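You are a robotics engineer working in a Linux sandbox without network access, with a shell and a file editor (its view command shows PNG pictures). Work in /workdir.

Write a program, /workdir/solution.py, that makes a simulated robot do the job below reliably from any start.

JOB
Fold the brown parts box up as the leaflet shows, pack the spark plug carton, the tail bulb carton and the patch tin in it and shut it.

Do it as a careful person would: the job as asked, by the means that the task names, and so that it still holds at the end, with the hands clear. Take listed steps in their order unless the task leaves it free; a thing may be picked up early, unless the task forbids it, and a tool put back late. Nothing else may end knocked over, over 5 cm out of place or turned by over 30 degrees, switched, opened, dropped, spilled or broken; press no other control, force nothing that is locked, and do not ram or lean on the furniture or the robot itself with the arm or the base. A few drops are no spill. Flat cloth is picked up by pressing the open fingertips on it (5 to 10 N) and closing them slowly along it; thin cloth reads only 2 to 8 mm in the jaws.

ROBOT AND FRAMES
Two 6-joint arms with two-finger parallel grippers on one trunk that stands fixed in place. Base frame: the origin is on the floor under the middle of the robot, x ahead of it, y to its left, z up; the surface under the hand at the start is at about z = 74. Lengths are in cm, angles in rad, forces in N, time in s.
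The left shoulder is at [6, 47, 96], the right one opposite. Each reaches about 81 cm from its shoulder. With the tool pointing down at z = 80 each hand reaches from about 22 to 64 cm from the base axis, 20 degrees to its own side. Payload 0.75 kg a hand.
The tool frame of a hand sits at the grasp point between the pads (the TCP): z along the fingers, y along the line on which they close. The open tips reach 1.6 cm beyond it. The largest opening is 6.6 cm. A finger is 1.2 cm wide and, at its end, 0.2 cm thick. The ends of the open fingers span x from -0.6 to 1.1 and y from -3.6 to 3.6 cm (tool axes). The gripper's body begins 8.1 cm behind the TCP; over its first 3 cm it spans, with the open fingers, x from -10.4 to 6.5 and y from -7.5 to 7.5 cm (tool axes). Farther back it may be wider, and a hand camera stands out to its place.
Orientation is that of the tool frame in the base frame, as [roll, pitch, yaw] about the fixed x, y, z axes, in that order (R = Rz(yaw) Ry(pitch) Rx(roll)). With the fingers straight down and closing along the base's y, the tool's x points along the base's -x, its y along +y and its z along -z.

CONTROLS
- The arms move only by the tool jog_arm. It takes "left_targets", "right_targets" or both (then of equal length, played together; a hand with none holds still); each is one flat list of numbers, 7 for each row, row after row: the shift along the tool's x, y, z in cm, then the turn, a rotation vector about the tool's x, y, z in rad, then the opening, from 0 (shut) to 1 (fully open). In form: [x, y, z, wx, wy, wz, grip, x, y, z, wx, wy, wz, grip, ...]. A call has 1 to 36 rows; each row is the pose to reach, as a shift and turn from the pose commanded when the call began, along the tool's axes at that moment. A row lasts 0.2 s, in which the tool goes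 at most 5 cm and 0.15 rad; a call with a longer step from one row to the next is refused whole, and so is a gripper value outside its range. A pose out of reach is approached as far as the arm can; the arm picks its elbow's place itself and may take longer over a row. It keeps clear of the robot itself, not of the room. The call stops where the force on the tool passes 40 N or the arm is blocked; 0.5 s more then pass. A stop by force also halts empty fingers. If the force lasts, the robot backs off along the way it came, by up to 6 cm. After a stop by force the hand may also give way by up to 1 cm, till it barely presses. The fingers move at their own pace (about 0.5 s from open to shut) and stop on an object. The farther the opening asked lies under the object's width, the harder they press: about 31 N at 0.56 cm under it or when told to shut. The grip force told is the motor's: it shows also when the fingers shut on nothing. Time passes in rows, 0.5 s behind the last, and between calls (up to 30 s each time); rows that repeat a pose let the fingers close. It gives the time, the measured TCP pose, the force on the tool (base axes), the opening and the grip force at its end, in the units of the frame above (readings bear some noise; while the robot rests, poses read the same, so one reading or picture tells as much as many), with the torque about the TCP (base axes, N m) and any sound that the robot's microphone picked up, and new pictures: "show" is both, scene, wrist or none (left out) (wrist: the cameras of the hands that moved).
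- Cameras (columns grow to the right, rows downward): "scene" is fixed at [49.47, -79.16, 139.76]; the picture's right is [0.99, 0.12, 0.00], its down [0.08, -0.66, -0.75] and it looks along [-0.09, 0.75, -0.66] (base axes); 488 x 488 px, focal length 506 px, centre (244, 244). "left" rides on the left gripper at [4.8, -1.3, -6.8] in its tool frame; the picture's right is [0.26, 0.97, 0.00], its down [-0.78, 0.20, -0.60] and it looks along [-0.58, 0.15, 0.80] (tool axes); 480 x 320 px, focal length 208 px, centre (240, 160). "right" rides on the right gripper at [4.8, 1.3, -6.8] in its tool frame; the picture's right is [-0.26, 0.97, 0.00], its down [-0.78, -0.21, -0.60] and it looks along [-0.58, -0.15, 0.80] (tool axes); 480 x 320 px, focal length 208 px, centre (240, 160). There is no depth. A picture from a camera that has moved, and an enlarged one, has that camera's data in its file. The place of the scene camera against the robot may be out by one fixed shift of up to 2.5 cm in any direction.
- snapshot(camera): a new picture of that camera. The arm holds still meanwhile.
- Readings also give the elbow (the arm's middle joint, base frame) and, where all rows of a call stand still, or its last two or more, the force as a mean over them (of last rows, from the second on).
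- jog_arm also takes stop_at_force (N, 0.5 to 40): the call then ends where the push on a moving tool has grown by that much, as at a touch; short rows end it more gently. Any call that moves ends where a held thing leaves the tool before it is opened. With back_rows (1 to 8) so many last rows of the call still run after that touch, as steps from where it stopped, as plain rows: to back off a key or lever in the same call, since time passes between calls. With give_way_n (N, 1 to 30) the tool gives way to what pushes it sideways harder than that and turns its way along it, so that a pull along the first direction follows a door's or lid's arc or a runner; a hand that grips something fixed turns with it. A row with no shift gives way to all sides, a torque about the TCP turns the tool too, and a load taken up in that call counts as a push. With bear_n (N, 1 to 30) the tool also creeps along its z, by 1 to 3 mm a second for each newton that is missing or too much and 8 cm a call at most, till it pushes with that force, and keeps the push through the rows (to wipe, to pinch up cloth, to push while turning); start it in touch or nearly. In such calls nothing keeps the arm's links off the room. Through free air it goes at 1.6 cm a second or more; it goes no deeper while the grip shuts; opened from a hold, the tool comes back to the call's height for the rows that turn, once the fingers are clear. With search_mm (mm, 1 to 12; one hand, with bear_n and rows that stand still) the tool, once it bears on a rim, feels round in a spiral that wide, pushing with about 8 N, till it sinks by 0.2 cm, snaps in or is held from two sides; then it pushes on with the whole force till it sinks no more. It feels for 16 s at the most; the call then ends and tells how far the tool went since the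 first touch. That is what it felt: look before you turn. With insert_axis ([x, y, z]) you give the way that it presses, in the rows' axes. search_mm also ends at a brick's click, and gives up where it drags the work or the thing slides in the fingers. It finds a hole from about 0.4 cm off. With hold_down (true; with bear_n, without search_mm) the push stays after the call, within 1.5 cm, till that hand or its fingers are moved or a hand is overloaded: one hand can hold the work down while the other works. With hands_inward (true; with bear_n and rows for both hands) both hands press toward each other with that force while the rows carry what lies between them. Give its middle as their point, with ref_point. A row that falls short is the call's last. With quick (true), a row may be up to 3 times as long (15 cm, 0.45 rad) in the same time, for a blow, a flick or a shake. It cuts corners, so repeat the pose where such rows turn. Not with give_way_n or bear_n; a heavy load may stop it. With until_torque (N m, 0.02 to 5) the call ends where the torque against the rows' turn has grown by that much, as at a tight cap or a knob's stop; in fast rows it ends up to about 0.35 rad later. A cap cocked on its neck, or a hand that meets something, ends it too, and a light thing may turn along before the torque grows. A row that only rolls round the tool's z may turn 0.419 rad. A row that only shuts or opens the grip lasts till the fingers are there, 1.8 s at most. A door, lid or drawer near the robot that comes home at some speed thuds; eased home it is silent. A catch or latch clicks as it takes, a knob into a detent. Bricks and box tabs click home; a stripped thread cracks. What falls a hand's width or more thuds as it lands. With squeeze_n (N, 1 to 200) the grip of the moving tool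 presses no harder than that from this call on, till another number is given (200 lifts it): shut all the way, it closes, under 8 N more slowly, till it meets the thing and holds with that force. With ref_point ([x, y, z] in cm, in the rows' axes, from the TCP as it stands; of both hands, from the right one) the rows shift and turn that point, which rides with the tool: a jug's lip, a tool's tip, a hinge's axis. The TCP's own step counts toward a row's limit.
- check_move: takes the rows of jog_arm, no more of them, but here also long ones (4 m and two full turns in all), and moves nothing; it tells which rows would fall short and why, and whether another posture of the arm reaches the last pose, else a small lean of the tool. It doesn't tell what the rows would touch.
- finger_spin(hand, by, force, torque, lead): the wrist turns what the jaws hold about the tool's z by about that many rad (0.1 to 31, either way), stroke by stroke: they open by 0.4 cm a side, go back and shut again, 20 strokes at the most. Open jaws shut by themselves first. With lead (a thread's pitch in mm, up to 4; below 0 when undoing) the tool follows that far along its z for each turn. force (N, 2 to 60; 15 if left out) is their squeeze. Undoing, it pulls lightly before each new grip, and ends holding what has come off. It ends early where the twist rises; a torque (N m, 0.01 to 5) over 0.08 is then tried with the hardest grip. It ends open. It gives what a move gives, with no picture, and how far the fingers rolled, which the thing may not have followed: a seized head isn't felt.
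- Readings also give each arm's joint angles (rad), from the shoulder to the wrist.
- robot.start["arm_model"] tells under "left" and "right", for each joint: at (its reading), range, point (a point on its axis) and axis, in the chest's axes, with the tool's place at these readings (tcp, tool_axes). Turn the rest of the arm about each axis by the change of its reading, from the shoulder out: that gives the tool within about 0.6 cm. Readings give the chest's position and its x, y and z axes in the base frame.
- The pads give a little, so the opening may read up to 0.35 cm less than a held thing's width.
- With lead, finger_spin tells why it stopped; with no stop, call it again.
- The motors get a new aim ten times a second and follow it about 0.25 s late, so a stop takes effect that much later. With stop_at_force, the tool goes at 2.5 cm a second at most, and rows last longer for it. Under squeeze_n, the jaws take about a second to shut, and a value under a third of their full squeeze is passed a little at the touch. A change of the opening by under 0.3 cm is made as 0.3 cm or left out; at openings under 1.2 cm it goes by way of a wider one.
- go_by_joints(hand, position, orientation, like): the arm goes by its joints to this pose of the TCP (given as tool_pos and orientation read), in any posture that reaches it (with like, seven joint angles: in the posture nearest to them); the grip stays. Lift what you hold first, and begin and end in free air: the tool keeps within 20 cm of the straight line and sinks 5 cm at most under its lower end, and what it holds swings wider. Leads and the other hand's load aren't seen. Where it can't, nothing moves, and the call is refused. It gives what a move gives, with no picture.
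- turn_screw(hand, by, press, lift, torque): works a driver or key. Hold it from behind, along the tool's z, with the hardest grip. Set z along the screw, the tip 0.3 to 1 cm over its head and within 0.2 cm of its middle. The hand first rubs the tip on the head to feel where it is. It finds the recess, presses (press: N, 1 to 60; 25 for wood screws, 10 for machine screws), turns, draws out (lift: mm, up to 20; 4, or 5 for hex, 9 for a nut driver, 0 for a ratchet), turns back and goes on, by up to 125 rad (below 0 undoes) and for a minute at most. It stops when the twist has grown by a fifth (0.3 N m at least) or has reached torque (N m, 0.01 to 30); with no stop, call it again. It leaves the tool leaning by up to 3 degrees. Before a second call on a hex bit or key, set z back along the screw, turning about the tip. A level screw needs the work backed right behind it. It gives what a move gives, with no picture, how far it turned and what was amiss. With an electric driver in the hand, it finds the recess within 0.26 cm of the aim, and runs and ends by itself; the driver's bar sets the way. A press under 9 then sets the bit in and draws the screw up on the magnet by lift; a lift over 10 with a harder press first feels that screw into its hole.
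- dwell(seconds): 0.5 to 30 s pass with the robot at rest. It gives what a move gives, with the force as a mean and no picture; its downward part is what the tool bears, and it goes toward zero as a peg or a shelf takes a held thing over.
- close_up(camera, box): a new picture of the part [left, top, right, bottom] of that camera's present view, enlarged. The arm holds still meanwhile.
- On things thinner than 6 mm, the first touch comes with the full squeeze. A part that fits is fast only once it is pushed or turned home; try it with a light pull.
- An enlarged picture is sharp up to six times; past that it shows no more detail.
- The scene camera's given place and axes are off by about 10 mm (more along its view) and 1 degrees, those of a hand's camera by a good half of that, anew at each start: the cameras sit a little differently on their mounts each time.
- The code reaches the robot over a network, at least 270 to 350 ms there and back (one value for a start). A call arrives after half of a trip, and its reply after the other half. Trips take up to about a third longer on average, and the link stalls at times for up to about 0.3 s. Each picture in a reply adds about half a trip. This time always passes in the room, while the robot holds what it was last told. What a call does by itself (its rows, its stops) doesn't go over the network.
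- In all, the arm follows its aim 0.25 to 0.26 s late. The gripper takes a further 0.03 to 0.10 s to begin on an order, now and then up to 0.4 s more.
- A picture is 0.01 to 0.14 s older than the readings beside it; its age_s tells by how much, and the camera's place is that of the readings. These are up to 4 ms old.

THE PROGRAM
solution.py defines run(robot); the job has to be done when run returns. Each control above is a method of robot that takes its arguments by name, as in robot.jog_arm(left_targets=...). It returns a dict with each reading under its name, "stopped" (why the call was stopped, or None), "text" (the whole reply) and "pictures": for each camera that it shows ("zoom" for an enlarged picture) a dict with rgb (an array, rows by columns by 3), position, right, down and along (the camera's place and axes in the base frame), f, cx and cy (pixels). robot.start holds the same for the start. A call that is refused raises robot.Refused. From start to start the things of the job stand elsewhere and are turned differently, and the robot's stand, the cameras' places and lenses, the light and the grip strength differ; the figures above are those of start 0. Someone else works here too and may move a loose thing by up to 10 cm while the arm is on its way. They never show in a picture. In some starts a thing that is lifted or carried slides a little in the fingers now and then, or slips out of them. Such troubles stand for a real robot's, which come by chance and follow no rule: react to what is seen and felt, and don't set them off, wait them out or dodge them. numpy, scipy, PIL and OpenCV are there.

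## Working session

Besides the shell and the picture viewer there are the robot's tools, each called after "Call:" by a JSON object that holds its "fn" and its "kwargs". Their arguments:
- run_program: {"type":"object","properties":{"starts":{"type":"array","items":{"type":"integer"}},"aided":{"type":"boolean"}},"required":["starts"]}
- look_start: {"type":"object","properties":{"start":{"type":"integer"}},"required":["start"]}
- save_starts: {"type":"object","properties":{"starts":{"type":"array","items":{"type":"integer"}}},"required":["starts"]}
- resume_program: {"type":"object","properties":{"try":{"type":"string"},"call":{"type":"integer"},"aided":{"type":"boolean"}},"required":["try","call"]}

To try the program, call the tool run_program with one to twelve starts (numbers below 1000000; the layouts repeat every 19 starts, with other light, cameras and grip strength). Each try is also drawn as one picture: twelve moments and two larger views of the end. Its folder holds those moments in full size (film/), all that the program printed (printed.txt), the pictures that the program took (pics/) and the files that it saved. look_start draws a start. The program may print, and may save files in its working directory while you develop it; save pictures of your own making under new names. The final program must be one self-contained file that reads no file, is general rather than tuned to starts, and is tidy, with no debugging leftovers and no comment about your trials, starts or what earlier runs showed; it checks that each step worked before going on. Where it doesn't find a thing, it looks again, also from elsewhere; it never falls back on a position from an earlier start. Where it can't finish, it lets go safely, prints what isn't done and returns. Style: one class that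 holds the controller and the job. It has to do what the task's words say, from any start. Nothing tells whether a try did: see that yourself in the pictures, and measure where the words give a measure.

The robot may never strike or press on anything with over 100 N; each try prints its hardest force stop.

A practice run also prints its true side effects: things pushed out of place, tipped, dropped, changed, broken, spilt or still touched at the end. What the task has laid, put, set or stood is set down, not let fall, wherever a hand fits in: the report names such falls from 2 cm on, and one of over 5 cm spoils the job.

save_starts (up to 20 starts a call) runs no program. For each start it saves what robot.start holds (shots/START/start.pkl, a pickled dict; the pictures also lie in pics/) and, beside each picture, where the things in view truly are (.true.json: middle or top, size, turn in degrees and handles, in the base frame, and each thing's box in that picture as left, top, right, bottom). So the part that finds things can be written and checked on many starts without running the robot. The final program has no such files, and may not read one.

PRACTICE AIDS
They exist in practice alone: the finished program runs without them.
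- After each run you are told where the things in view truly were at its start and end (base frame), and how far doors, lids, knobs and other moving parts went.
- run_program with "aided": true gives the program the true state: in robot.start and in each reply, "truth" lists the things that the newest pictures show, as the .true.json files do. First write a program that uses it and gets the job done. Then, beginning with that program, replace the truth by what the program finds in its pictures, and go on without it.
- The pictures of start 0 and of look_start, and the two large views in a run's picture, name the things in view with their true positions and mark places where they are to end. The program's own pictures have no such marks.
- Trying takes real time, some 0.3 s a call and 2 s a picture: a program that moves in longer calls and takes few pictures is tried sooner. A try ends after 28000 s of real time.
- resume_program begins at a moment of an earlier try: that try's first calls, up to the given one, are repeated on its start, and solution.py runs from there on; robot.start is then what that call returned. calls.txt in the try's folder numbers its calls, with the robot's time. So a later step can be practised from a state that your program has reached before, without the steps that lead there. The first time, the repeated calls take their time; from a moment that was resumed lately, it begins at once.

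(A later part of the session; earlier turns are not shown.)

Call:
{"fn": "resume_program", "kwargs": {"try": "075_start11", "call": 246, "aided": true}}

```text
start 11: the program ran to its end; ended at 737 s after 50 calls; force stops 0; side effects: none; picture: runs/076_start11/film.png
truly, at the start (base frame, cm): brown parts box middle [44.5, 6.3, 74.1], turned 180.0 degrees; spark plug carton middle [37.9, 43.3, 75.2], turned -113.0 degrees; brown parts box inside top [44.5, 6.1, 74.3], turned 180.0 degrees; tail bulb carton middle [64.9, 19.1, 75.3], turned 61.0 degrees; patch tin middle [54.6, -40.4, 75.0], turned -101.0 degrees; brown parts box right lid wing middle [33.2, -13.9, 74.1], turned to 0.0 degrees (shut 90.0, open 0.0); brown parts box right back ear middle [32.2, -3.8, 74.1], turned to 0.0 degrees (shut 90.0, open 0.0); brown parts box lid middle [44.3, -13.6, 74.1], turned to 0.0 degrees (shut 90.0, open 0.0); brown parts box right front ear middle [32.3, 16.6, 74.1], turned to -0.0 degrees (shut 90.0, open 0.0); brown parts box back wall middle [44.4, -3.9, 74.1], turned to -0.0 degrees (shut 90.0, open 0.0); brown parts box inner wall middle [44.6, 22.3, 74.1], turned to -0.0 degrees (shut 90.0, open 0.0); brown parts box lid flap middle [44.3, -22.9, 74.1], turned to 0.0 degrees (shut 90.0, open 0.0); brown parts box wall top middle [44.6, 19.4, 74.1], turned to -0.0 degrees (shut 90.0, open 0.0); brown parts box front wall middle [44.5, 16.5, 74.1], turned to -0.0 degrees (shut 90.0, open 0.0); brown parts box right side middle [32.3, 6.4, 74.1], turned to 0.0 degrees (shut 90.0, open 0.0); brown parts box left lid wing middle [55.5, -14.0, 74.1], turned to 0.0 degrees (shut 90.0, open 0.0)
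truly, at the end (base frame, cm): brown parts box middle [36.3, 1.6, 74.2], turned 165.0 degrees; spark plug carton middle [37.9, 43.3, 75.2], turned -113.0 degrees; brown parts box inside top [36.2, 1.4, 74.3], turned 165.0 degrees; tail bulb carton middle [50.3, 47.4, 75.3], turned 3.0 degrees; patch tin middle [54.6, -40.4, 75.0], turned -101.0 degrees; brown parts box inner wall middle [38.8, 10.9, 79.8], turned to 67.3 degrees (shut 90.0, open 0.0); brown parts box wall top middle [39.3, 12.7, 77.9], turned to 33.1 degrees (shut 90.0, open 0.0); brown parts box front wall middle [38.7, 10.8, 75.9], turned to 42.2 degrees (shut 90.0, open 0.0); brown parts box right front ear middle [31.4, 10.8, 77.1], turned to 83.7 degrees (shut 90.0, open 0.0); brown parts box left front ear middle [45.0, 7.1, 77.0], turned to 83.5 degrees (shut 90.0, open 0.0); brown parts box right side middle [26.6, 4.2, 76.7], turned to 82.4 degrees (shut 90.0, open 0.0); brown parts box left side middle [45.8, -1.0, 76.7], turned to 84.4 degrees (shut 90.0, open 0.0); brown parts box right back ear middle [27.4, -3.7, 77.1], turned to 87.5 degrees (shut 90.0, open 0.0); brown parts box left back ear middle [41.1, -7.6, 77.0], turned to 85.0 degrees (shut 90.0, open 0.0); brown parts box back wall middle [33.6, -8.3, 74.2], turned to -0.0 degrees (shut 90.0, open 0.0); brown parts box lid flap middle [28.7, -26.6, 74.2], turned to 0.2 degrees (shut 90.0, open 0.0)
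truly, parts that move: brown parts box right lid wing turns from 90 (shut) to 0 (open) degrees: 0 at the start, 0 to 0.1 on the way, 0.1 at the end; brown parts box right back ear turns from 90 (shut) to 0 (open) degrees: 0 at the start, -8 to 151.3 on the way, 87.5 at the end; brown parts box lid turns from 90 (shut) to 0 (open) degrees: 0 at the start, -0.1 to 1.7 on the way, 0 at the end; brown parts box right front ear turns from 90 (shut) to 0 (open) degrees: -0 at the start, -8 to 150.3 on the way, 83.7 at the end; brown parts box back wall turns from 90 (shut) to 0 (open) degrees: -0 at the start, -1.7 to 1.5 on the way, -0 at the end; brown parts box inner wall turns from 90 (shut) to 0 (open) degrees: -0 at the start, -0 to 119.4 on the way, 67.3 at the end; brown parts box lid flap turns from 90 (shut) to 0 (open) degrees: 0 at the start, 0 to 0.2 on the way, 0.2 at the end; brown parts box wall top turns from 90 (shut) to 0 (open) degrees: -0 at the start, -0 to 60.9 on the way, 33.1 at the end
 inner=15 ns=82 nfe=88 nbe=88 fs=84 ffe=86 fbe=86 box(38.1,1.2,179)t0
265 look ('inner',) moved 0.4 pose [ 37.5   0.9 179.2] err [-0.63 -0.3   0.18] share 1.00 inner=16/15 ns=83/82 nfe=90/88 nbe=90/88 fs=85/84 ffe=87/86 fbe=90/86
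266     [ 12.5   2.  -45.    3.5] in [9.9  4.69] out [12.48  2.12] w 3.64 sh 1.0 F [0 1 1] inner=15 ns=82 nfe=88 nbe=88 fs=84 ffe=86 fbe=86 box(38.1,1.2,179)t0
272     [  9.7   0.5 -42.    3.5] in [7.11 3.09] out [9.8  0.65] w 3.64 sh 0.2 F [2 0 1] inner=15 ns=82 nfe=88 nbe=88 fs=84 ffe=86 fbe=86 box(38.0,1.2,179)t0
274     [ 13.    4.  -48.    3.5] in [10.48  6.85] out [12.91  4.14] w 3.64 sh 0.8 F [-1  0  2] front=36 top=4 inner=16 ns=82 nfe=88 nbe=88 fs=84 ffe=87 fbe=86 box(38.0,1.1,179)t0
276 look ('front',) moved 0.0 pose [ 37.4   0.9 179. ] err [-0.55 -0.21  0.05] share 1.00 front=37/36 top=0/4 inner=20/16 ns=83/82 nfe=90/88 nbe=90/88 fs=85/84 ffe=87/87 fbe=92/86
277     [  8.8    6.2  -47.94   5.52] in [8.77 6.27] out [12.49  2.16] w 5.54 sh 0.2 F [1 0 1] front=36 top=4 inner=16 ns=82 nfe=88 nbe=88 fs=84 ffe=87 fbe=86 box(38.0,1.1,179)t0
278     [ -2.85   8.1  -49.22   5.28] in [-2.16  8.  ] out [1.24 4.1 ] w 5.17 sh 0.2 F [ 2 -5  2] front=92 top=13 inner=28 ns=82 nfe=101 nbe=88 fs=84 ffe=105 fbe=86 box(38.0,1.1,179)t0
279     [ -3.7    3.8  -13.39   4.32] in [-3.68  5.56] out [0.37 4.5 ] w 4.18 sh -0.1 F [  8 -12  21] front=92 top=46 inner=47 ns=83 nfe=106 nbe=88 fs=83 ffe=112 fbe=86 box(38.0,1.0,179)t0
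282     [-2.5  0.9  0.   2.9] in [-4.4   5.02] out [-1.07  4.82] w 3.33 sh 0.2 F [ 7 -9 32] front=91 top=41 inner=66 ns=85 nfe=103 nbe=88 fs=87 ffe=109 fbe=86 box(38.4,0.1,180)t0
283     [-0.7  0.8  0.   2. ] in [-2.11  1.8 ] out [-0.24  1.76] w 1.87 sh -0.1 F [-1  2  0] front=89 top=59 inner=106 ns=87 nfe=90 nbe=88 fs=87 ffe=90 fbe=85 box(38.1,0.7,180)t0
284     [-0.33  0.85  0.    1.  ] in [-1.31  1.76] out [-0.49  1.75] w 0.82 sh 1.2 F [-3  5  1] front=90 top=61 inner=119 ns=88 nfe=90 nbe=88 fs=88 ffe=90 fbe=85 box(37.9,0.6,180)t0
285     [-0.33  0.85  0.    1.  ] in [-1.15  1.71] out [-0.33  1.7 ] w 0.82 sh 1.4 F [-4  4  2] front=90 top=60 inner=119 ns=88 nfe=90 nbe=88 fs=88 ffe=90 fbe=85 box(38.1,0.8,180)t1
291 look ('front',) moved 3.6 pose [ 37.3   4.5 179.4] err [-0.34  1.88 -0.61] share 0.46 front=94/88 top=85/46 inner=95/102 ns=85/88 nfe=90/89 nbe=90/88 fs=77/88 ffe=87/89 fbe=92/85
296 done fold_front front=42 top=33 inner=67 ns=82 nfe=84 nbe=88 fs=84 ffe=89 fbe=85 box(36.3,1.6,165)t0
saved fold_front at call 296
```

```bash
cd /workdir; cut -c1-190 runs/076_start11/printed.txt | head -40
```

```text
246 ==  fold_front t=620
249 look ('inner',) moved 0.0 pose [ 37.3   1.3 179.7] err [-0.56 -0.31 -0.29] share 1.00 ns=83/82 nfe=90/88 nbe=90/88 fs=85/84 ffe=87/86 fbe=90/86
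250     [ 2.15  1.23 -2.6   6.6 ] in [-1.28  1.25] out [5.32 0.96] w 6.6 sh 0.7 F [0 0 2] ns=82 nfe=88 nbe=88 fs=84 ffe=86 fbe=86 box(37.9,1.6,180)t0
253     [ 2.15  0.15 -2.6   6.6 ] in [-1.02  0.33] out [5.51 0.07] w 6.53 sh 0.8 F [-4  4 19] ns=82 nfe=88 nbe=88 fs=84 ffe=86 fbe=86 box(37.9,1.6,180)t0
254     [ 2.15  0.15 -2.1   6.6 ] in [-1.06  0.31] out [5.54 0.08] w 6.6 sh -0.0 F [ 3 -3 22] ns=82 nfe=88 nbe=88 fs=84 ffe=86 fbe=86 box(37.9,1.6,180)t0
255     [ 2.15  0.15 -2.9   6.6 ] in [-1.09  0.4 ] out [5.47 0.12] w 6.56 sh 1.1 F [-3  3 21] ns=82 nfe=88 nbe=88 fs=84 ffe=86 fbe=86 box(37.9,1.6,180)t0
256     [ 2.15  0.15 -2.4   6.6 ] in [-1.01  0.3 ] out [5.55 0.07] w 6.56 sh 0.0 F [ 1 -2 19] ns=82 nfe=88 nbe=88 fs=84 ffe=86 fbe=86 box(37.9,1.6,180)t0
257     [ 2.15  0.15 -3.2   6.6 ] in [-1.08  0.41] out [5.48 0.13] w 6.56 sh 1.0 F [-3  2 21] ns=82 nfe=88 nbe=88 fs=84 ffe=86 fbe=86 box(37.9,1.6,180)t0
258     [ 2.15  0.15 -2.7   6.6 ] in [-1.03  0.35] out [5.52 0.1 ] w 6.56 sh 0.8 F [-2  3 21] ns=82 nfe=88 nbe=88 fs=84 ffe=86 fbe=86 box(37.9,1.6,180)t0
259     [ 2.25  0.15 -2.7   5.9 ] in [-0.74  0.16] out [ 5.35 -0.08] w 6.09 sh 0.2 F [-4  4 16] ns=82 nfe=88 nbe=88 fs=84 ffe=86 fbe=86 box(37.9,1.9,180)t0
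260     [-0.74  0.3  40.    5.74] in [-0.43  0.29] out [3.54 3.6 ] w 5.17 sh 0.4 F [  7 -10  22] top=13 inner=35 ns=82 nfe=88 nbe=88 fs=84 ffe=86 fbe=86 box(38.0,1.6,180)t0
262     [-0.74  8.    0.    6.6 ] in [-0.78  8.11] out [5.82 8.1 ] w 6.6 sh 0.2 F [ 0  0 -2] inner=15 ns=82 nfe=88 nbe=88 fs=84 ffe=86 fbe=86 box(38.1,1.2,179)t0
265 look ('inner',) moved 0.4 pose [ 37.5   0.9 179.2] err [-0.63 -0.3   0.18] share 1.00 inner=16/15 ns=83/82 nfe=90/88 nbe=90/88 fs=85/84 ffe=87/86 fbe=90/86
266     [ 12.5   2.  -45.    3.5] in [9.9  4.69] out [12.48  2.12] w 3.64 sh 1.0 F [0 1 1] inner=15 ns=82 nfe=88 nbe=88 fs=84 ffe=86 fbe=86 box(38.1,1.2,179)t0
272     [  9.7   0.5 -42.    3.5] in [7.11 3.09] out [9.8  0.65] w 3.64 sh 0.2 F [2 0 1] inner=15 ns=82 nfe=88 nbe=88 fs=84 ffe=86 fbe=86 box(38.0,1.2,179)t0
274     [ 13.    4.  -48.    3.5] in [10.48  6.85] out [12.91  4.14] w 3.64 sh 0.8 F [-1  0  2] front=36 top=4 inner=16 ns=82 nfe=88 nbe=88 fs=84 ffe=87 fbe=86 box(38.0,1.1,179)t0
276 look ('front',) moved 0.0 pose [ 37.4   0.9 179. ] err [-0.55 -0.21  0.05] share 1.00 front=37/36 top=0/4 inner=20/16 ns=83/82 nfe=90/88 nbe=90/88 fs=85/84 ffe=87/87 fbe=92/86
277     [  8.8    6.2  -47.94   5.52] in [8.77 6.27] out [12.49  2.16] w 5.54 sh 0.2 F [1 0 1] front=36 top=4 inner=16 ns=82 nfe=88 nbe=88 fs=84 ffe=87 fbe=86 box(38.0,1.1,179)t0
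278     [ -2.85   8.1  -49.22   5.28] in [-2.16  8.  ] out [1.24 4.1 ] w 5.17 sh 0.2 F [ 2 -5  2] front=92 top=13 inner=28 ns=82 nfe=101 nbe=88 fs=84 ffe=105 fbe=86 box(38.0,1.1,179)t0
279     [ -3.7    3.8  -13.39   4.32] in [-3.68  5.56] out [0.37 4.5 ] w 4.18 sh -0.1 F [  8 -12  21] front=92 top=46 inner=47 ns=83 nfe=106 nbe=88 fs=83 ffe=112 fbe=86 box(38.0,1.0,179)t0
282     [-2.5  0.9  0.   2.9] in [-4.4   5.02] out [-1.07  4.82] w 3.33 sh 0.2 F [ 7 -9 32] front=91 top=41 inner=66 ns=85 nfe=103 nbe=88 fs=87 ffe=109 fbe=86 box(38.4,0.1,180)t0
283     [-0.7  0.8  0.   2. ] in [-2.11  1.8 ] out [-0.24  1.76] w 1.87 sh -0.1 F [-1  2  0] front=89 top=59 inner=106 ns=87 nfe=90 nbe=88 fs=87 ffe=90 fbe=85 box(38.1,0.7,180)t0
284     [-0.33  0.85  0.    1.  ] in [-1.31  1.76] out [-0.49  1.75] w 0.82 sh 1.2 F [-3  5  1] front=90 top=61 inner=119 ns=88 nfe=90 nbe=88 fs=88 ffe=90 fbe=85 box(37.9,0.6,180)t0
285     [-0.33  0.85  0.    1.  ] in [-1.15  1.71] out [-0.33  1.7 ] w 0.82 sh 1.4 F [-4  4  2] front=90 top=60 inner=119 ns=88 nfe=90 nbe=88 fs=88 ffe=90 fbe=85 box(38.1,0.8,180)t1
291 look ('front',) moved 3.6 pose [ 37.3   4.5 179.4] err [-0.34  1.88 -0.61] share 0.46 front=94/88 top=85/46 inner=95/102 ns=85/88 nfe=90/89 nbe=90/88 fs=77/88 ffe=87/89 fbe=92/85
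296 done fold_front front=42 top=33 inner=67 ns=82 nfe=84 nbe=88 fs=84 ffe=89 fbe=85 box(36.3,1.6,165)t0
saved fold_front at call 296
```

```bash
cd /workdir; for r in 067 068 069; do echo == $r; cut -c1-200 runs/${r}_start11/printed.txt | head -22; done; echo; cut -c1-180 runs/062_start11/printed.txt | head -30
```

```text
== 067
284 shift in (9.53 0.05 0.76) out (9.53 0.05 0.76) w 0.0 sh 0.2 F [-2 -2  2] bw=90.5 lid=59.0 flap=62.6 box(-0.0,0.3,0.1) y178 t0
285 stop in (9.53 -0.09 -0.22) out (9.53 -0.09 -0.22) w 0.0 sh 0.5 F [ 5  5 14] bw=90.5 lid=59.1 flap=62.6 box(-0.0,0.3,0.1) y178 t0
286 r 2.33 off 0.34 l [ 0.17 -6.35 11.27] err [ 0.16  0.06 -0.22] F [ 0 -1  1] bw=90.4 lid=59.7 flap=66.2 box(0.2,0.5,0.1) y178 t0
287 r 2.25 off 0.33 l [ 0.18 -6.19 11.23] err [0.18 0.22 0.03] F [ 0 -1  2] bw=90.4 lid=59.5 flap=70.2 box(0.2,0.5,0.1) y178 t0
288 r 2.30 off 0.28 l [ 0.13 -6.17 10.86] err [ 0.13  0.24 -0.03] F [ 0 -3  2] bw=90.4 lid=60.2 flap=73.9 box(0.2,0.5,0.1) y178 t0
289 r 2.32 off 0.26 l [ 0.22 -6.17 10.6 ] err [0.21 0.24 0.  ] F [-1 -3  3] bw=90.4 lid=60.8 flap=76.5 box(0.2,0.5,0.1) y178 t0
290 r 2.29 off 0.33 l [ 0.15 -6.11 10.45] err [0.15 0.29 0.15] F [-1 -3  2] bw=90.5 lid=61.3 flap=78.7 box(0.2,0.6,0.1) y178 t0
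291 r 2.29 off 0.37 l [ 0.09 -6.17 10.07] err [0.09 0.21 0.02] F [ 0 -4  3] bw=90.5 lid=62.6 flap=81.4 box(0.2,0.6,0.1) y178 t0
292 r 2.18 off 0.39 l [ 0.11 -6.14  9.96] err [0.1  0.21 0.16] F [-1 -4  4] bw=90.5 lid=63.3 flap=83.0 box(0.2,0.6,0.1) y178 t0
293 r 2.20 off 0.36 l [ 0.07 -6.12  9.78] err [0.07 0.2  0.23] F [-1 -3  3] bw=90.5 lid=63.7 flap=84.4 box(0.1,0.6,0.1) y177 t0
294 r 2.25 off 0.39 l [ 0.11 -6.17  9.44] err [0.11 0.13 0.14] F [-1 -4  2] bw=90.5 lid=64.7 flap=86.7 box(0.1,0.6,0.1) y177 t0
295 r 2.20 off 0.41 l [ 0.08 -6.12  9.31] err [0.08 0.13 0.21] F [-1 -4  2] bw=90.5 lid=65.2 flap=89.4 box(0.1,0.6,0.1) y177 t0
296 r 2.05 off -12.59 l [ 1.29 -5.08  8.9 ] err [ 1.26  1.12 -0.  ] F [ 1 -1  1] bw=56.9 lid=38.4 flap=53.9 box(0.2,-6.0,0.2) y179 t0
== 068
277 above r 1.74 off 2.72 l [-0.06 -6.3  15.91] err [-0.08  0.11 -0.1 ] F [ 2 -2  2] bw=90.5 lid=52.9 flap=52.7 box(0.0,0.0,0.1) y178 t0
280 on flap r 2.65 off 0.31 l [-0.04 -6.75 12.15] err [-0.03 -0.17  0.16] F [0 0 2] bw=90.5 lid=55.8 flap=63.1 box(0.1,0.0,0.1) y178 t0
281 away in (12.02 0.13 1.02) out (12.02 0.13 1.02) w 0.0 sh 0.8 F [0 0 1] bw=90.5 lid=56.1 flap=63.1 box(0.1,0.0,0.1) y178 t0
282 behind in (9.18 0.21 0.84) out (9.18 0.21 0.84) w 0.0 sh 0.5 F [-1 -1  1] bw=90.5 lid=56.3 flap=63.1 box(0.1,0.0,0.1) y178 t0
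285 stop in (9.29 -0.30 -0.15) out (9.29 -0.30 -0.15) w 0.0 sh 0.0 F [5 6 9] bw=90.5 lid=56.7 flap=63.1 box(0.1,0.0,0.1) y178 t0
saved backed at call 286
287 push r 2.64 off 0.26 l [ 0.06 -6.74 10.65] err [ 0.07 -0.14  0.15] F [-1 -1  2] bw=90.5 lid=60.4 flap=70.6 box(0.1,0.3,0.1) y178 t0
288 push r 2.69 off 0.22 l [ 0.08 -6.62  9.43] err [ 0.08 -0.12  0.13] F [-1 -2  2] bw=90.5 lid=63.4 flap=82.2 box(0.1,0.3,0.1) y178 t0
289 push r 2.66 off 0.21 l [ 0.1  -6.59  8.56] err [ 0.09 -0.28  0.05] F [ 1 -4  2] bw=90.5 lid=66.4 flap=87.3 box(0.1,0.3,0.1) y178 t0
290 push r 2.59 off 0.17 l [ 0.09 -6.11  8.21] err [ 0.09 -0.1   0.21] F [ 1 -5  2] bw=90.4 lid=67.3 flap=98.2 box(0.1,0.3,0.1) y178 t0
291 push r 2.65 off 0.18 l [ 0.11 -5.77  7.74] err [ 0.12 -0.06  0.14] F [ 2 -5  2] bw=90.4 lid=68.6 flap=107.7 box(0.1,0.3,0.1) y178 t0
292 push r 2.66 off 0.16 l [ 0.06 -5.29  7.42] err [0.09 0.09 0.23] F [ 0 -6  2] bw=90.4 lid=69.9 flap=118.7 box(0.1,0.3,0.1) y178 t0
293 push r 2.69 off 0.17 l [ 0.11 -5.29  7.04] err [0.13 0.1  0.25] F [ 0 -5  3] bw=90.4 lid=71.4 flap=119.8 box(0.1,0.3,0.1) y178 t0
294 push r 2.93 off 0.20 l [ 0.36 -5.24  6.66] err [0.38 0.25 0.26] F [-2 -2  2] bw=90.5 lid=72.0 flap=120.8 box(0.3,0.3,0.2) y179 t0
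295 push r 3.15 off 0.26 l [ 0.61 -5.35  6.3 ] err [0.62 0.34 0.31] F [-1 -2  2] bw=90.5 lid=72.5 flap=119.1 box(0.4,0.3,0.1) y-180 t0
saved in at call 296
== 069
297 push r 3.26 off 0.17 l [ 0.61 -5.73  5.84] err [0.61 0.37 0.14] F [ 0 -2  1] bw=90.5 lid=73.9 flap=110.7 box(0.3,0.3,0.1) y179 t0
298 push r 3.19 off 0.28 l [ 0.18 -6.57  5.75] err [0.19 0.03 0.15] F [-3  2 -1] bw=90.2 lid=75.1 flap=97.7 box(-0.0,0.3,0.1) y179 t0
299 push r 3.22 off 0.26 l [ 0.22 -7.43  5.83] err [0.23 0.06 0.23] F [-3  3 -1] bw=89.5 lid=75.4 flap=96.8 box(0.1,-0.6,0.1) y179 t0
300 push r 3.25 off 0.29 l [ 0.22 -8.15  5.84] err [0.23 0.13 0.24] F [-2  3  0] bw=88.9 lid=75.9 flap=96.0 box(0.1,-1.3,0.1) y178 t0
302 down r 3.10 off 0.33 l [ 0.15 -8.13  5.41] err [0.16 0.32 0.82] F [ 1  2 12] bw=86.4 lid=80.7 flap=94.7 box(0.1,-1.4,0.2) y178 t0
303 down r 3.14 off 0.33 l [ 0.08 -7.89  5.25] err [0.09 0.53 1.66] F [ 3  0 18] bw=86.4 lid=81.0 flap=99.3 box(0.1,-1.4,0.1) y178 t0
304 down r 3.12 off 0.33 l [ 0.   -7.59  5.1 ] err [0.04 0.8  2.33] F [ 4 -3 22] bw=86.5 lid=81.4 flap=104.9 box(0.1,-1.4,0.1) y178 t0
305 down r 3.11 off 0.36 l [-0.05 -7.54  5.06] err [-0.01  0.84  2.38] F [ 5 -3 27] bw=86.5 lid=81.6 flap=106.3 box(0.1,-1.4,0.1) y178 t0
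307 away in (14.00 -0.00 11.94) out (14.00 -0.00 11.94) w 0.0 sh -0.0 F [ 2  1 -2] bw=86.5 lid=81.7 flap=106.6 box(0.1,-1.4,0.1) y178 t0
saved pressed at call 309
310 free r -2.96 off 3.47 l [  0.17 -11.03  12.05] err [ 0.18 -0.02  0.05] F [-2  1 -2] bw=86.4 lid=80.4 flap=92.8 box(0.2,-2.2,0.1) y178 t0
Rs=89.8 Ls=89.8 Rfe=89.6 Lbe=89.4 fw=89.5 top=94.2 in=84.9 bw=86.4 lid=80.4 Rw=93.7 Lw=93.3 flap=92.8 box(0.2,-2.2,0.1) y178 t0
Rs=89.8 Ls=89.8 Rfe=89.6 Lbe=89.4 fw=89.5 top=94.2 in=84.9 bw=86.4 lid=80.4 Rw=93.7 Lw=93.3 flap=92.8 box(0.2,-2.2,0.1) y178 t0

256 hold l [-0.52 -1.85  0.41] err [-0.52 -0.84  0.12] F [-3  2 16] Lw=94 flap=88 box(-0.1,0.1,0.1) y177 t0
257 up in (25.52 0.20 12.30) out (25.71 0.20 12.24) w 0.2 sh 0.9 F [-1 -2 -3] bw=19 lid=13 flap=40 box(0.0,0.0,0.1) y177 t0
258 up in (16.63 0.20 19.78) out (16.83 0.20 19.82) w 0.2 sh 0.5 F [-3 -3  0] bw=50 lid=14 flap=38 box(0.0,0.0,0.1) y177 t0
259 back in (24.67 0.23 12.71) out (24.87 0.24 12.70) w 0.2 sh 1.5 F [1 0 0] bw=26 lid=4 flap=56 box(0.0,0.0,0.1) y177 t0
261 off r [-0.24 24.88 17.72] err [-0.49 -0.25  0.01] F [ 0  0 -2] bw=15 lid=-1 flap=53 box(0.0,0.0,0.1) y177 t0
263 behind in (26.29 0.90 4.12) out (26.29 0.90 4.12) w 0.0 sh -0.1 F [ -5 -10   4] bw=15 lid=-1 Lw=94 flap=57 box(-0.1,-0.2,0.1) y178 t0
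264 90 in (8.14 0.44 17.68) out (8.14 0.44 17.68) w 0.0 sh 0.5 F [-3 -2  0] bw=81 lid=11 Rw=94 Lw=94 flap=53 box(-0.2,-0.3,0.1) y178 t0
266 40 in (21.19 0.14 11.14) out (21.19 0.14 11.14) w 0.0 sh 0.8 F [0 1 0] bw=41 lid=2 Rw=94 Lw=94 flap=53 box(-0.2,-0.3,0.1) y178 t0
saved open at call 267
272 hold l [-0.15 -7.46  5.87] err [-0.13 -0.06  0.07] F [ 1  0 17] bw=41 lid=1 Rw=94 Lw=94 flap=53 box(0.0,-0.1,0.2) y178 t0
273 90 in (8.13 0.37 17.55) out (8.13 0.37 17.55) w 0.0 sh 0.5 F [-2 -2  0] bw=83 lid=7 Rw=94 Lw=94 flap=53 box(-0.1,-0.1,0.2) y178 t0
274 lid in (2.01 0.40 9.57) out (2.01 0.40 9.57) w 0.0 sh 0.3 F [0 0 4] bw=90 lid=52 Rw=94 Lw=94 flap=53 box(-0.1,-0.1,0.1) y178 t0
saved half at call 275
```

```bash
cd /workdir; ls src dev tools; wc -l src/*.py; cat src/a_head.py
```

```text
dev:
e1.py
e10.py
e11.py
e12.py
e13.py
e14.py
e15.py
e16.py
e17.py
e18.py
e19.py
e2.py
e20.py
e21.py
e22.py
e23.py
e24.py
e3.py
e4.py
e5.py
e6.py
e7.py
e8.py
e9.py
flat.py
h.py
kin.py
lib.py
look.py
prim.py
x1.py
x2.py
x3.py

src:
a_head.py
b_sight.py
c_motion.py
d_vision.py
e_setup.py
f_look.py
g_hand.py
h_job.py

tools:
c1.py
c2.py
fit1.py
fit2.py
fit3.py
fit4.py
fit5.py
geom.py
it1.py
it2.py
last.sh
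lay.py
mk.sh
mock.py
mont.py
off.py
post.py
r1.py
r2.py
r3.py
r4.py
r5.py
rect.py
t1.py
t2.py
t3.py
t4.py
t5.py
top.py
  200 src/a_head.py
  201 src/b_sight.py
  182 src/c_motion.py
   68 src/d_vision.py
  100 src/e_setup.py
  132 src/f_look.py
  140 src/g_hand.py
  111 src/h_job.py
 1134 total
"""Folds the parts box as its leaflet shows, packs three things in it and shuts it.

Lengths are in cm and forces in N; angles are in degrees, except joint angles and rotation vectors.
The work frame is the base frame, mirrored in y where needed so that the lid lies towards -y.
The box frame has its origin on the table under the middle of the floor, Y towards the lid, X across.
"""
import re
from collections import namedtuple
from types import SimpleNamespace as Record

import cv2
import numpy as np
from scipy.spatial.transform import Rotation

rad, deg, norm = np.radians, np.degrees, np.linalg.norm


def vec(*values):
    return np.array(values, float)


def rotation(vector):
    return cv2.Rodrigues(np.asarray(vector, float))[0]


def turn_between(start, end):
    """The rotation vector from one orientation to another, in the axes of the first."""
    return Rotation.from_matrix(start.T @ end).as_rotvec()


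def about_y(angle):
    c, s = np.cos(angle), np.sin(angle)
    return np.array([[c, 0, s], [0, 1, 0], [-s, 0, c]])


def about_z(angle):
    c, s = np.cos(angle), np.sin(angle)
    return np.array([[c, -s, 0], [s, c, 0], [0, 0, 1]])


def polar(length, angle):
    return length * vec(np.cos(rad(angle)), np.sin(rad(angle)))


def bearing(vector):
    return deg(np.arctan2(vector[1], vector[0]))


def wrapped(angle, period=360):
    return (angle + period / 2) % period - period / 2


UP = vec(0, 0, 1)
TABLE = 74.0
TABLE_FRICTION = .35

# ---------------------------------------------------------------------------------------------- the arms

UPPER_ARM, FOREARM, HAND = vec(5.95, 0, 30), 30.0, 19.97
JOINT_LOW, JOINT_HIGH = vec(-3.05, -1.81, .035, -3.05, -1.83, -3.05), vec(3.05, 1.22, 3.1, 3.05, 2.2, 3.05)
JOINT_STIFFNESS = vec(43, 215, 215, 78, 37, 10.4)            # N m / rad
JOINT_SAG = vec(0, 2.6, 2.0, 5, 3, 0) / 1000                 # rad per N m of the arm's own weight
JOINT_DRAG = vec(1.3, 1, 3, 1.5, 3, 1) / 1000                # rad of lag from friction ...
JOINT_DRAG_LOADED = vec(0, 1.65, 1, 0, 0, 0) / 1000          # ... and its growth per N m of load
OPEN = 6.6
TIP = vec(.35, 0, 1.65)                                      # the end of the shut fingers, in tool axes
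HEEL = vec(.85, 0, 1.65)                                     # their lowest corner while the tool leans forwards
INNER, MIDDLE, OUTER = -1, 0, 1

Way = namedtuple("Way", "pos rot width force", defaults=(None,) * 4)


def links(shoulder, q):
    """The TCP's place and orientation, and the point and axis of each joint."""
    waist = about_z(q[0])
    upper = waist @ about_y(q[1])
    fore = upper @ about_y(q[2])
    rolled = fore @ about_z(q[3])
    tool = rolled @ about_y(q[4]) @ about_z(q[5])
    elbow = shoulder + upper @ UPPER_ARM
    wrist = elbow + fore[:, 2] * FOREARM
    return Record(pos=wrist + tool[:, 2] * HAND, rot=tool, elbow=elbow, wrist=wrist,
                  crook=shoulder + upper[:, 2] * UPPER_ARM[2],
                  points=np.array([shoulder, shoulder, elbow, wrist, wrist, wrist]),
                  axes=np.array([UP, waist[:, 1], waist[:, 1], fore[:, 2], rolled[:, 1], tool[:, 2]]))


def posture(shoulder, pos, rot):
    """The joint angles for a pose of the TCP, or None where it is out of reach."""
    wrist = pos - rot[:, 2] * HAND - shoulder
    upper, crook = norm(UPPER_ARM), np.arctan2(UPPER_ARM[0], UPPER_ARM[2])
    cosine = (wrist @ wrist - upper ** 2 - FOREARM ** 2) / (2 * upper * FOREARM)
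    if abs(cosine) > 1:
        return None
    bend = np.arccos(cosine)
    waist = np.arctan2(wrist[1], wrist[0])
    lean = np.arctan2(norm(wrist[:2]), wrist[2]) - np.arctan2(FOREARM * np.sin(bend), upper + FOREARM * cosine)
    hand = (about_z(waist) @ about_y(lean + bend)).T @ rot
    q = vec(waist, lean - crook, bend + crook, np.arctan2(hand[1, 2], hand[0, 2]),
            np.arccos(np.clip(hand[2, 2], -1, 1)), np.arctan2(hand[2, 1], -hand[2, 0]))
    return q if ((JOINT_LOW < q) & (q < JOINT_HIGH)).all() else None


def at_ease(shoulder, pos, rot):
    """Whether the arm takes a pose with its elbow and its wrist well bent and its wrist not wound up."""
    q = posture(shoulder, pos, rot)
    return q is not None and q[2] > .85 and q[1] < 1.1 and .3 < q[4] < 2 and abs(q[3]) < 1.2 and abs(q[5]) < 2


def own_weight(arm):
    """The torque (N m) that the weight of the arm, given by its links, puts on each joint."""
    masses = ((.48, arm.elbow, 2), (.85, (arm.elbow + arm.wrist) / 2, 3), (.95, arm.wrist + 8 * arm.rot[:, 2], 5))
    return sum(-.0981 * kg * np.cross(arm.axes, place - arm.points)[:, 2] * (np.arange(6) < carriers)
               for kg, place, carriers in masses)


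def tool_rot(heading, tilt=0, roll=0):
    """The tool pointing down, leaning by tilt towards the heading, with its jaws across that heading.
    The roll raises the finger on the left of the heading."""
    return (about_z(rad(heading)) @ rotation([rad(roll), 0, 0]) @ about_y(-rad(tilt)) @ np.diag([-1., 1, -1]))


# ----------------------------------------------------------------------------------------------- the box

BOARD = .3
WALL = 5.1                                                   # from crease to crease
LID = 14.3
FRONT = 7.65                                                 # from the middle to the front and back creases
SIDE = 9.65
SET = .62                                                    # the part of a bend that a crease keeps
MIDDLE_STATION, LID_STATION = vec(37, 0, 180), vec(43, -2, 180)      # poses of the box that suit the arms

Panel = namedtuple("Panel", "parent hinge outward outline")


def blank_panels():
    """The flat blank: each panel with its parent, its crease and its outline, anticlockwise."""
    def whole(*half):
        return [*half, *((-x, y) for x, y in half[::-1])]

    panels = {
        "floor": (None, (0, 0), (0, 1), whole((9.65, -7.65), (9.65, 7.65))),
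        "front": ("floor", (0, -7.65), (0, -1), whole((9.72, -12.85), (9.72, -7.65))),
        "top": ("front", (0, -12.78), (0, -1), whole((9.33, -13.44), (9.33, -12.78))),
        "inner": ("top", (0, -13.44), (0, -1), whole((8.98, -18.35), (9.3, -13.44))),
        "back": ("floor", (0, 7.65), (0, 1), whole((9.62, 7.65), (9.62, 12.75))),
        "lid": ("back", (0, 12.75), (0, 1), whole((9.23, 12.75), (9.23, 27.1))),
        "flap": ("lid", (0, 27.05), (0, 1), whole((8.72, 27.05), (7.57, 31.45))),
    }
    halves = {
        "side": ("floor", (9.65, 0), (1, 0), [(9.65, -7.3), (14.72, -7.3), (14.72, 7.3), (9.65, 7.3)]),
        "front ear": ("side", (0, -7.3), (0, -1),
                      [(9.95, -13.25), (13.5, -13.25), (14.5, -11.25), (14.5, -7.3), (9.95, -7.3)]),
        "back ear": ("side", (0, 7.3), (0, 1), [(9.95, 7.3), (14.5, 7.3), (14.5, 11.25), (13.5, 13.25), (9.95, 13.25)]),
        "wing": ("lid", (9.2, 0), (1, 0), [(9.2, 13.35), (10.6, 13.85), (11.8, 14.95), (12.7, 16.5), (13.47, 18.2),
                                           (13.47, 24.8), (9.2, 26.4)]),
        "tab": ("inner", (0, -18.35), (0, -1), [(3.75, -18.68), (6.8, -18.68), (7, -18.35), (3.58, -18.35)]),
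    }
    for hand, sign in (("near", 1), ("far", -1)):
        for name, (parent, hinge, outward, outline) in halves.items():
            panels[f"{hand} {name}"] = (f"{hand} side" if parent == "side" else parent, vec(*hinge) * (sign, 1),
                                        vec(*outward) * (sign, 1), (np.array(outline) * (sign, 1))[::sign])
    return {name: Panel(parent, vec(*hinge, BOARD / 2), vec(*outward, 0), np.array(outline, float))
            for name, (parent, hinge, outward, outline) in panels.items()}


PANELS = blank_panels()


def panel_frames(pose, folds):
    """Where each panel's flat coordinates lie in the work frame, as rotations and shifts."""
    frames = {None: (about_z(rad(pose[2])), vec(pose[0], pose[1], TABLE))}
    for name, panel in PANELS.items():
        rot, shift = frames[panel.parent]
        fold = rotation(vec(panel.outward[1], -panel.outward[0], 0) * rad(folds[name]))
        frames[name] = (rot @ fold, shift + rot @ (panel.hinge - fold @ panel.hinge))
    return tuple(np.array([frames[name][part] for name in PANELS]) for part in (0, 1))


def rim_samples(spacing=.6):
    """Points along the rim of both faces of each panel: panel index, point, outward direction, rim direction."""
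    samples = []
    for index, panel in enumerate(PANELS.values()):
        for start, end in zip(panel.outline, np.roll(panel.outline, -1, 0)):
            length = norm(end - start)
            along = (end - start) / length
            for distance in np.linspace(.35, length - .35, int(length / spacing)) if length > 1.2 else ():
                samples += [(index, vec(*(start + along * distance), face), vec(along[1], -along[0], 0), vec(*along, 0))
                            for face in (0, BOARD)]
    return Record(**dict(zip(("panel", "point", "outward", "along"), map(np.array, zip(*samples)))))


RIM = rim_samples()


def on_lid(back, lid, along=LID, flap=0, down=0, out=0):
    """(Y, z) of a point that lies along the lid, down the flap, and out from the panel's middle plane."""
    last = back + lid + (flap if down else 0)
    return vec(FRONT, BOARD / 2) + polar(WALL, back) + polar(along, back + lid) + polar(down, last) + polar(out, last - 90)
```

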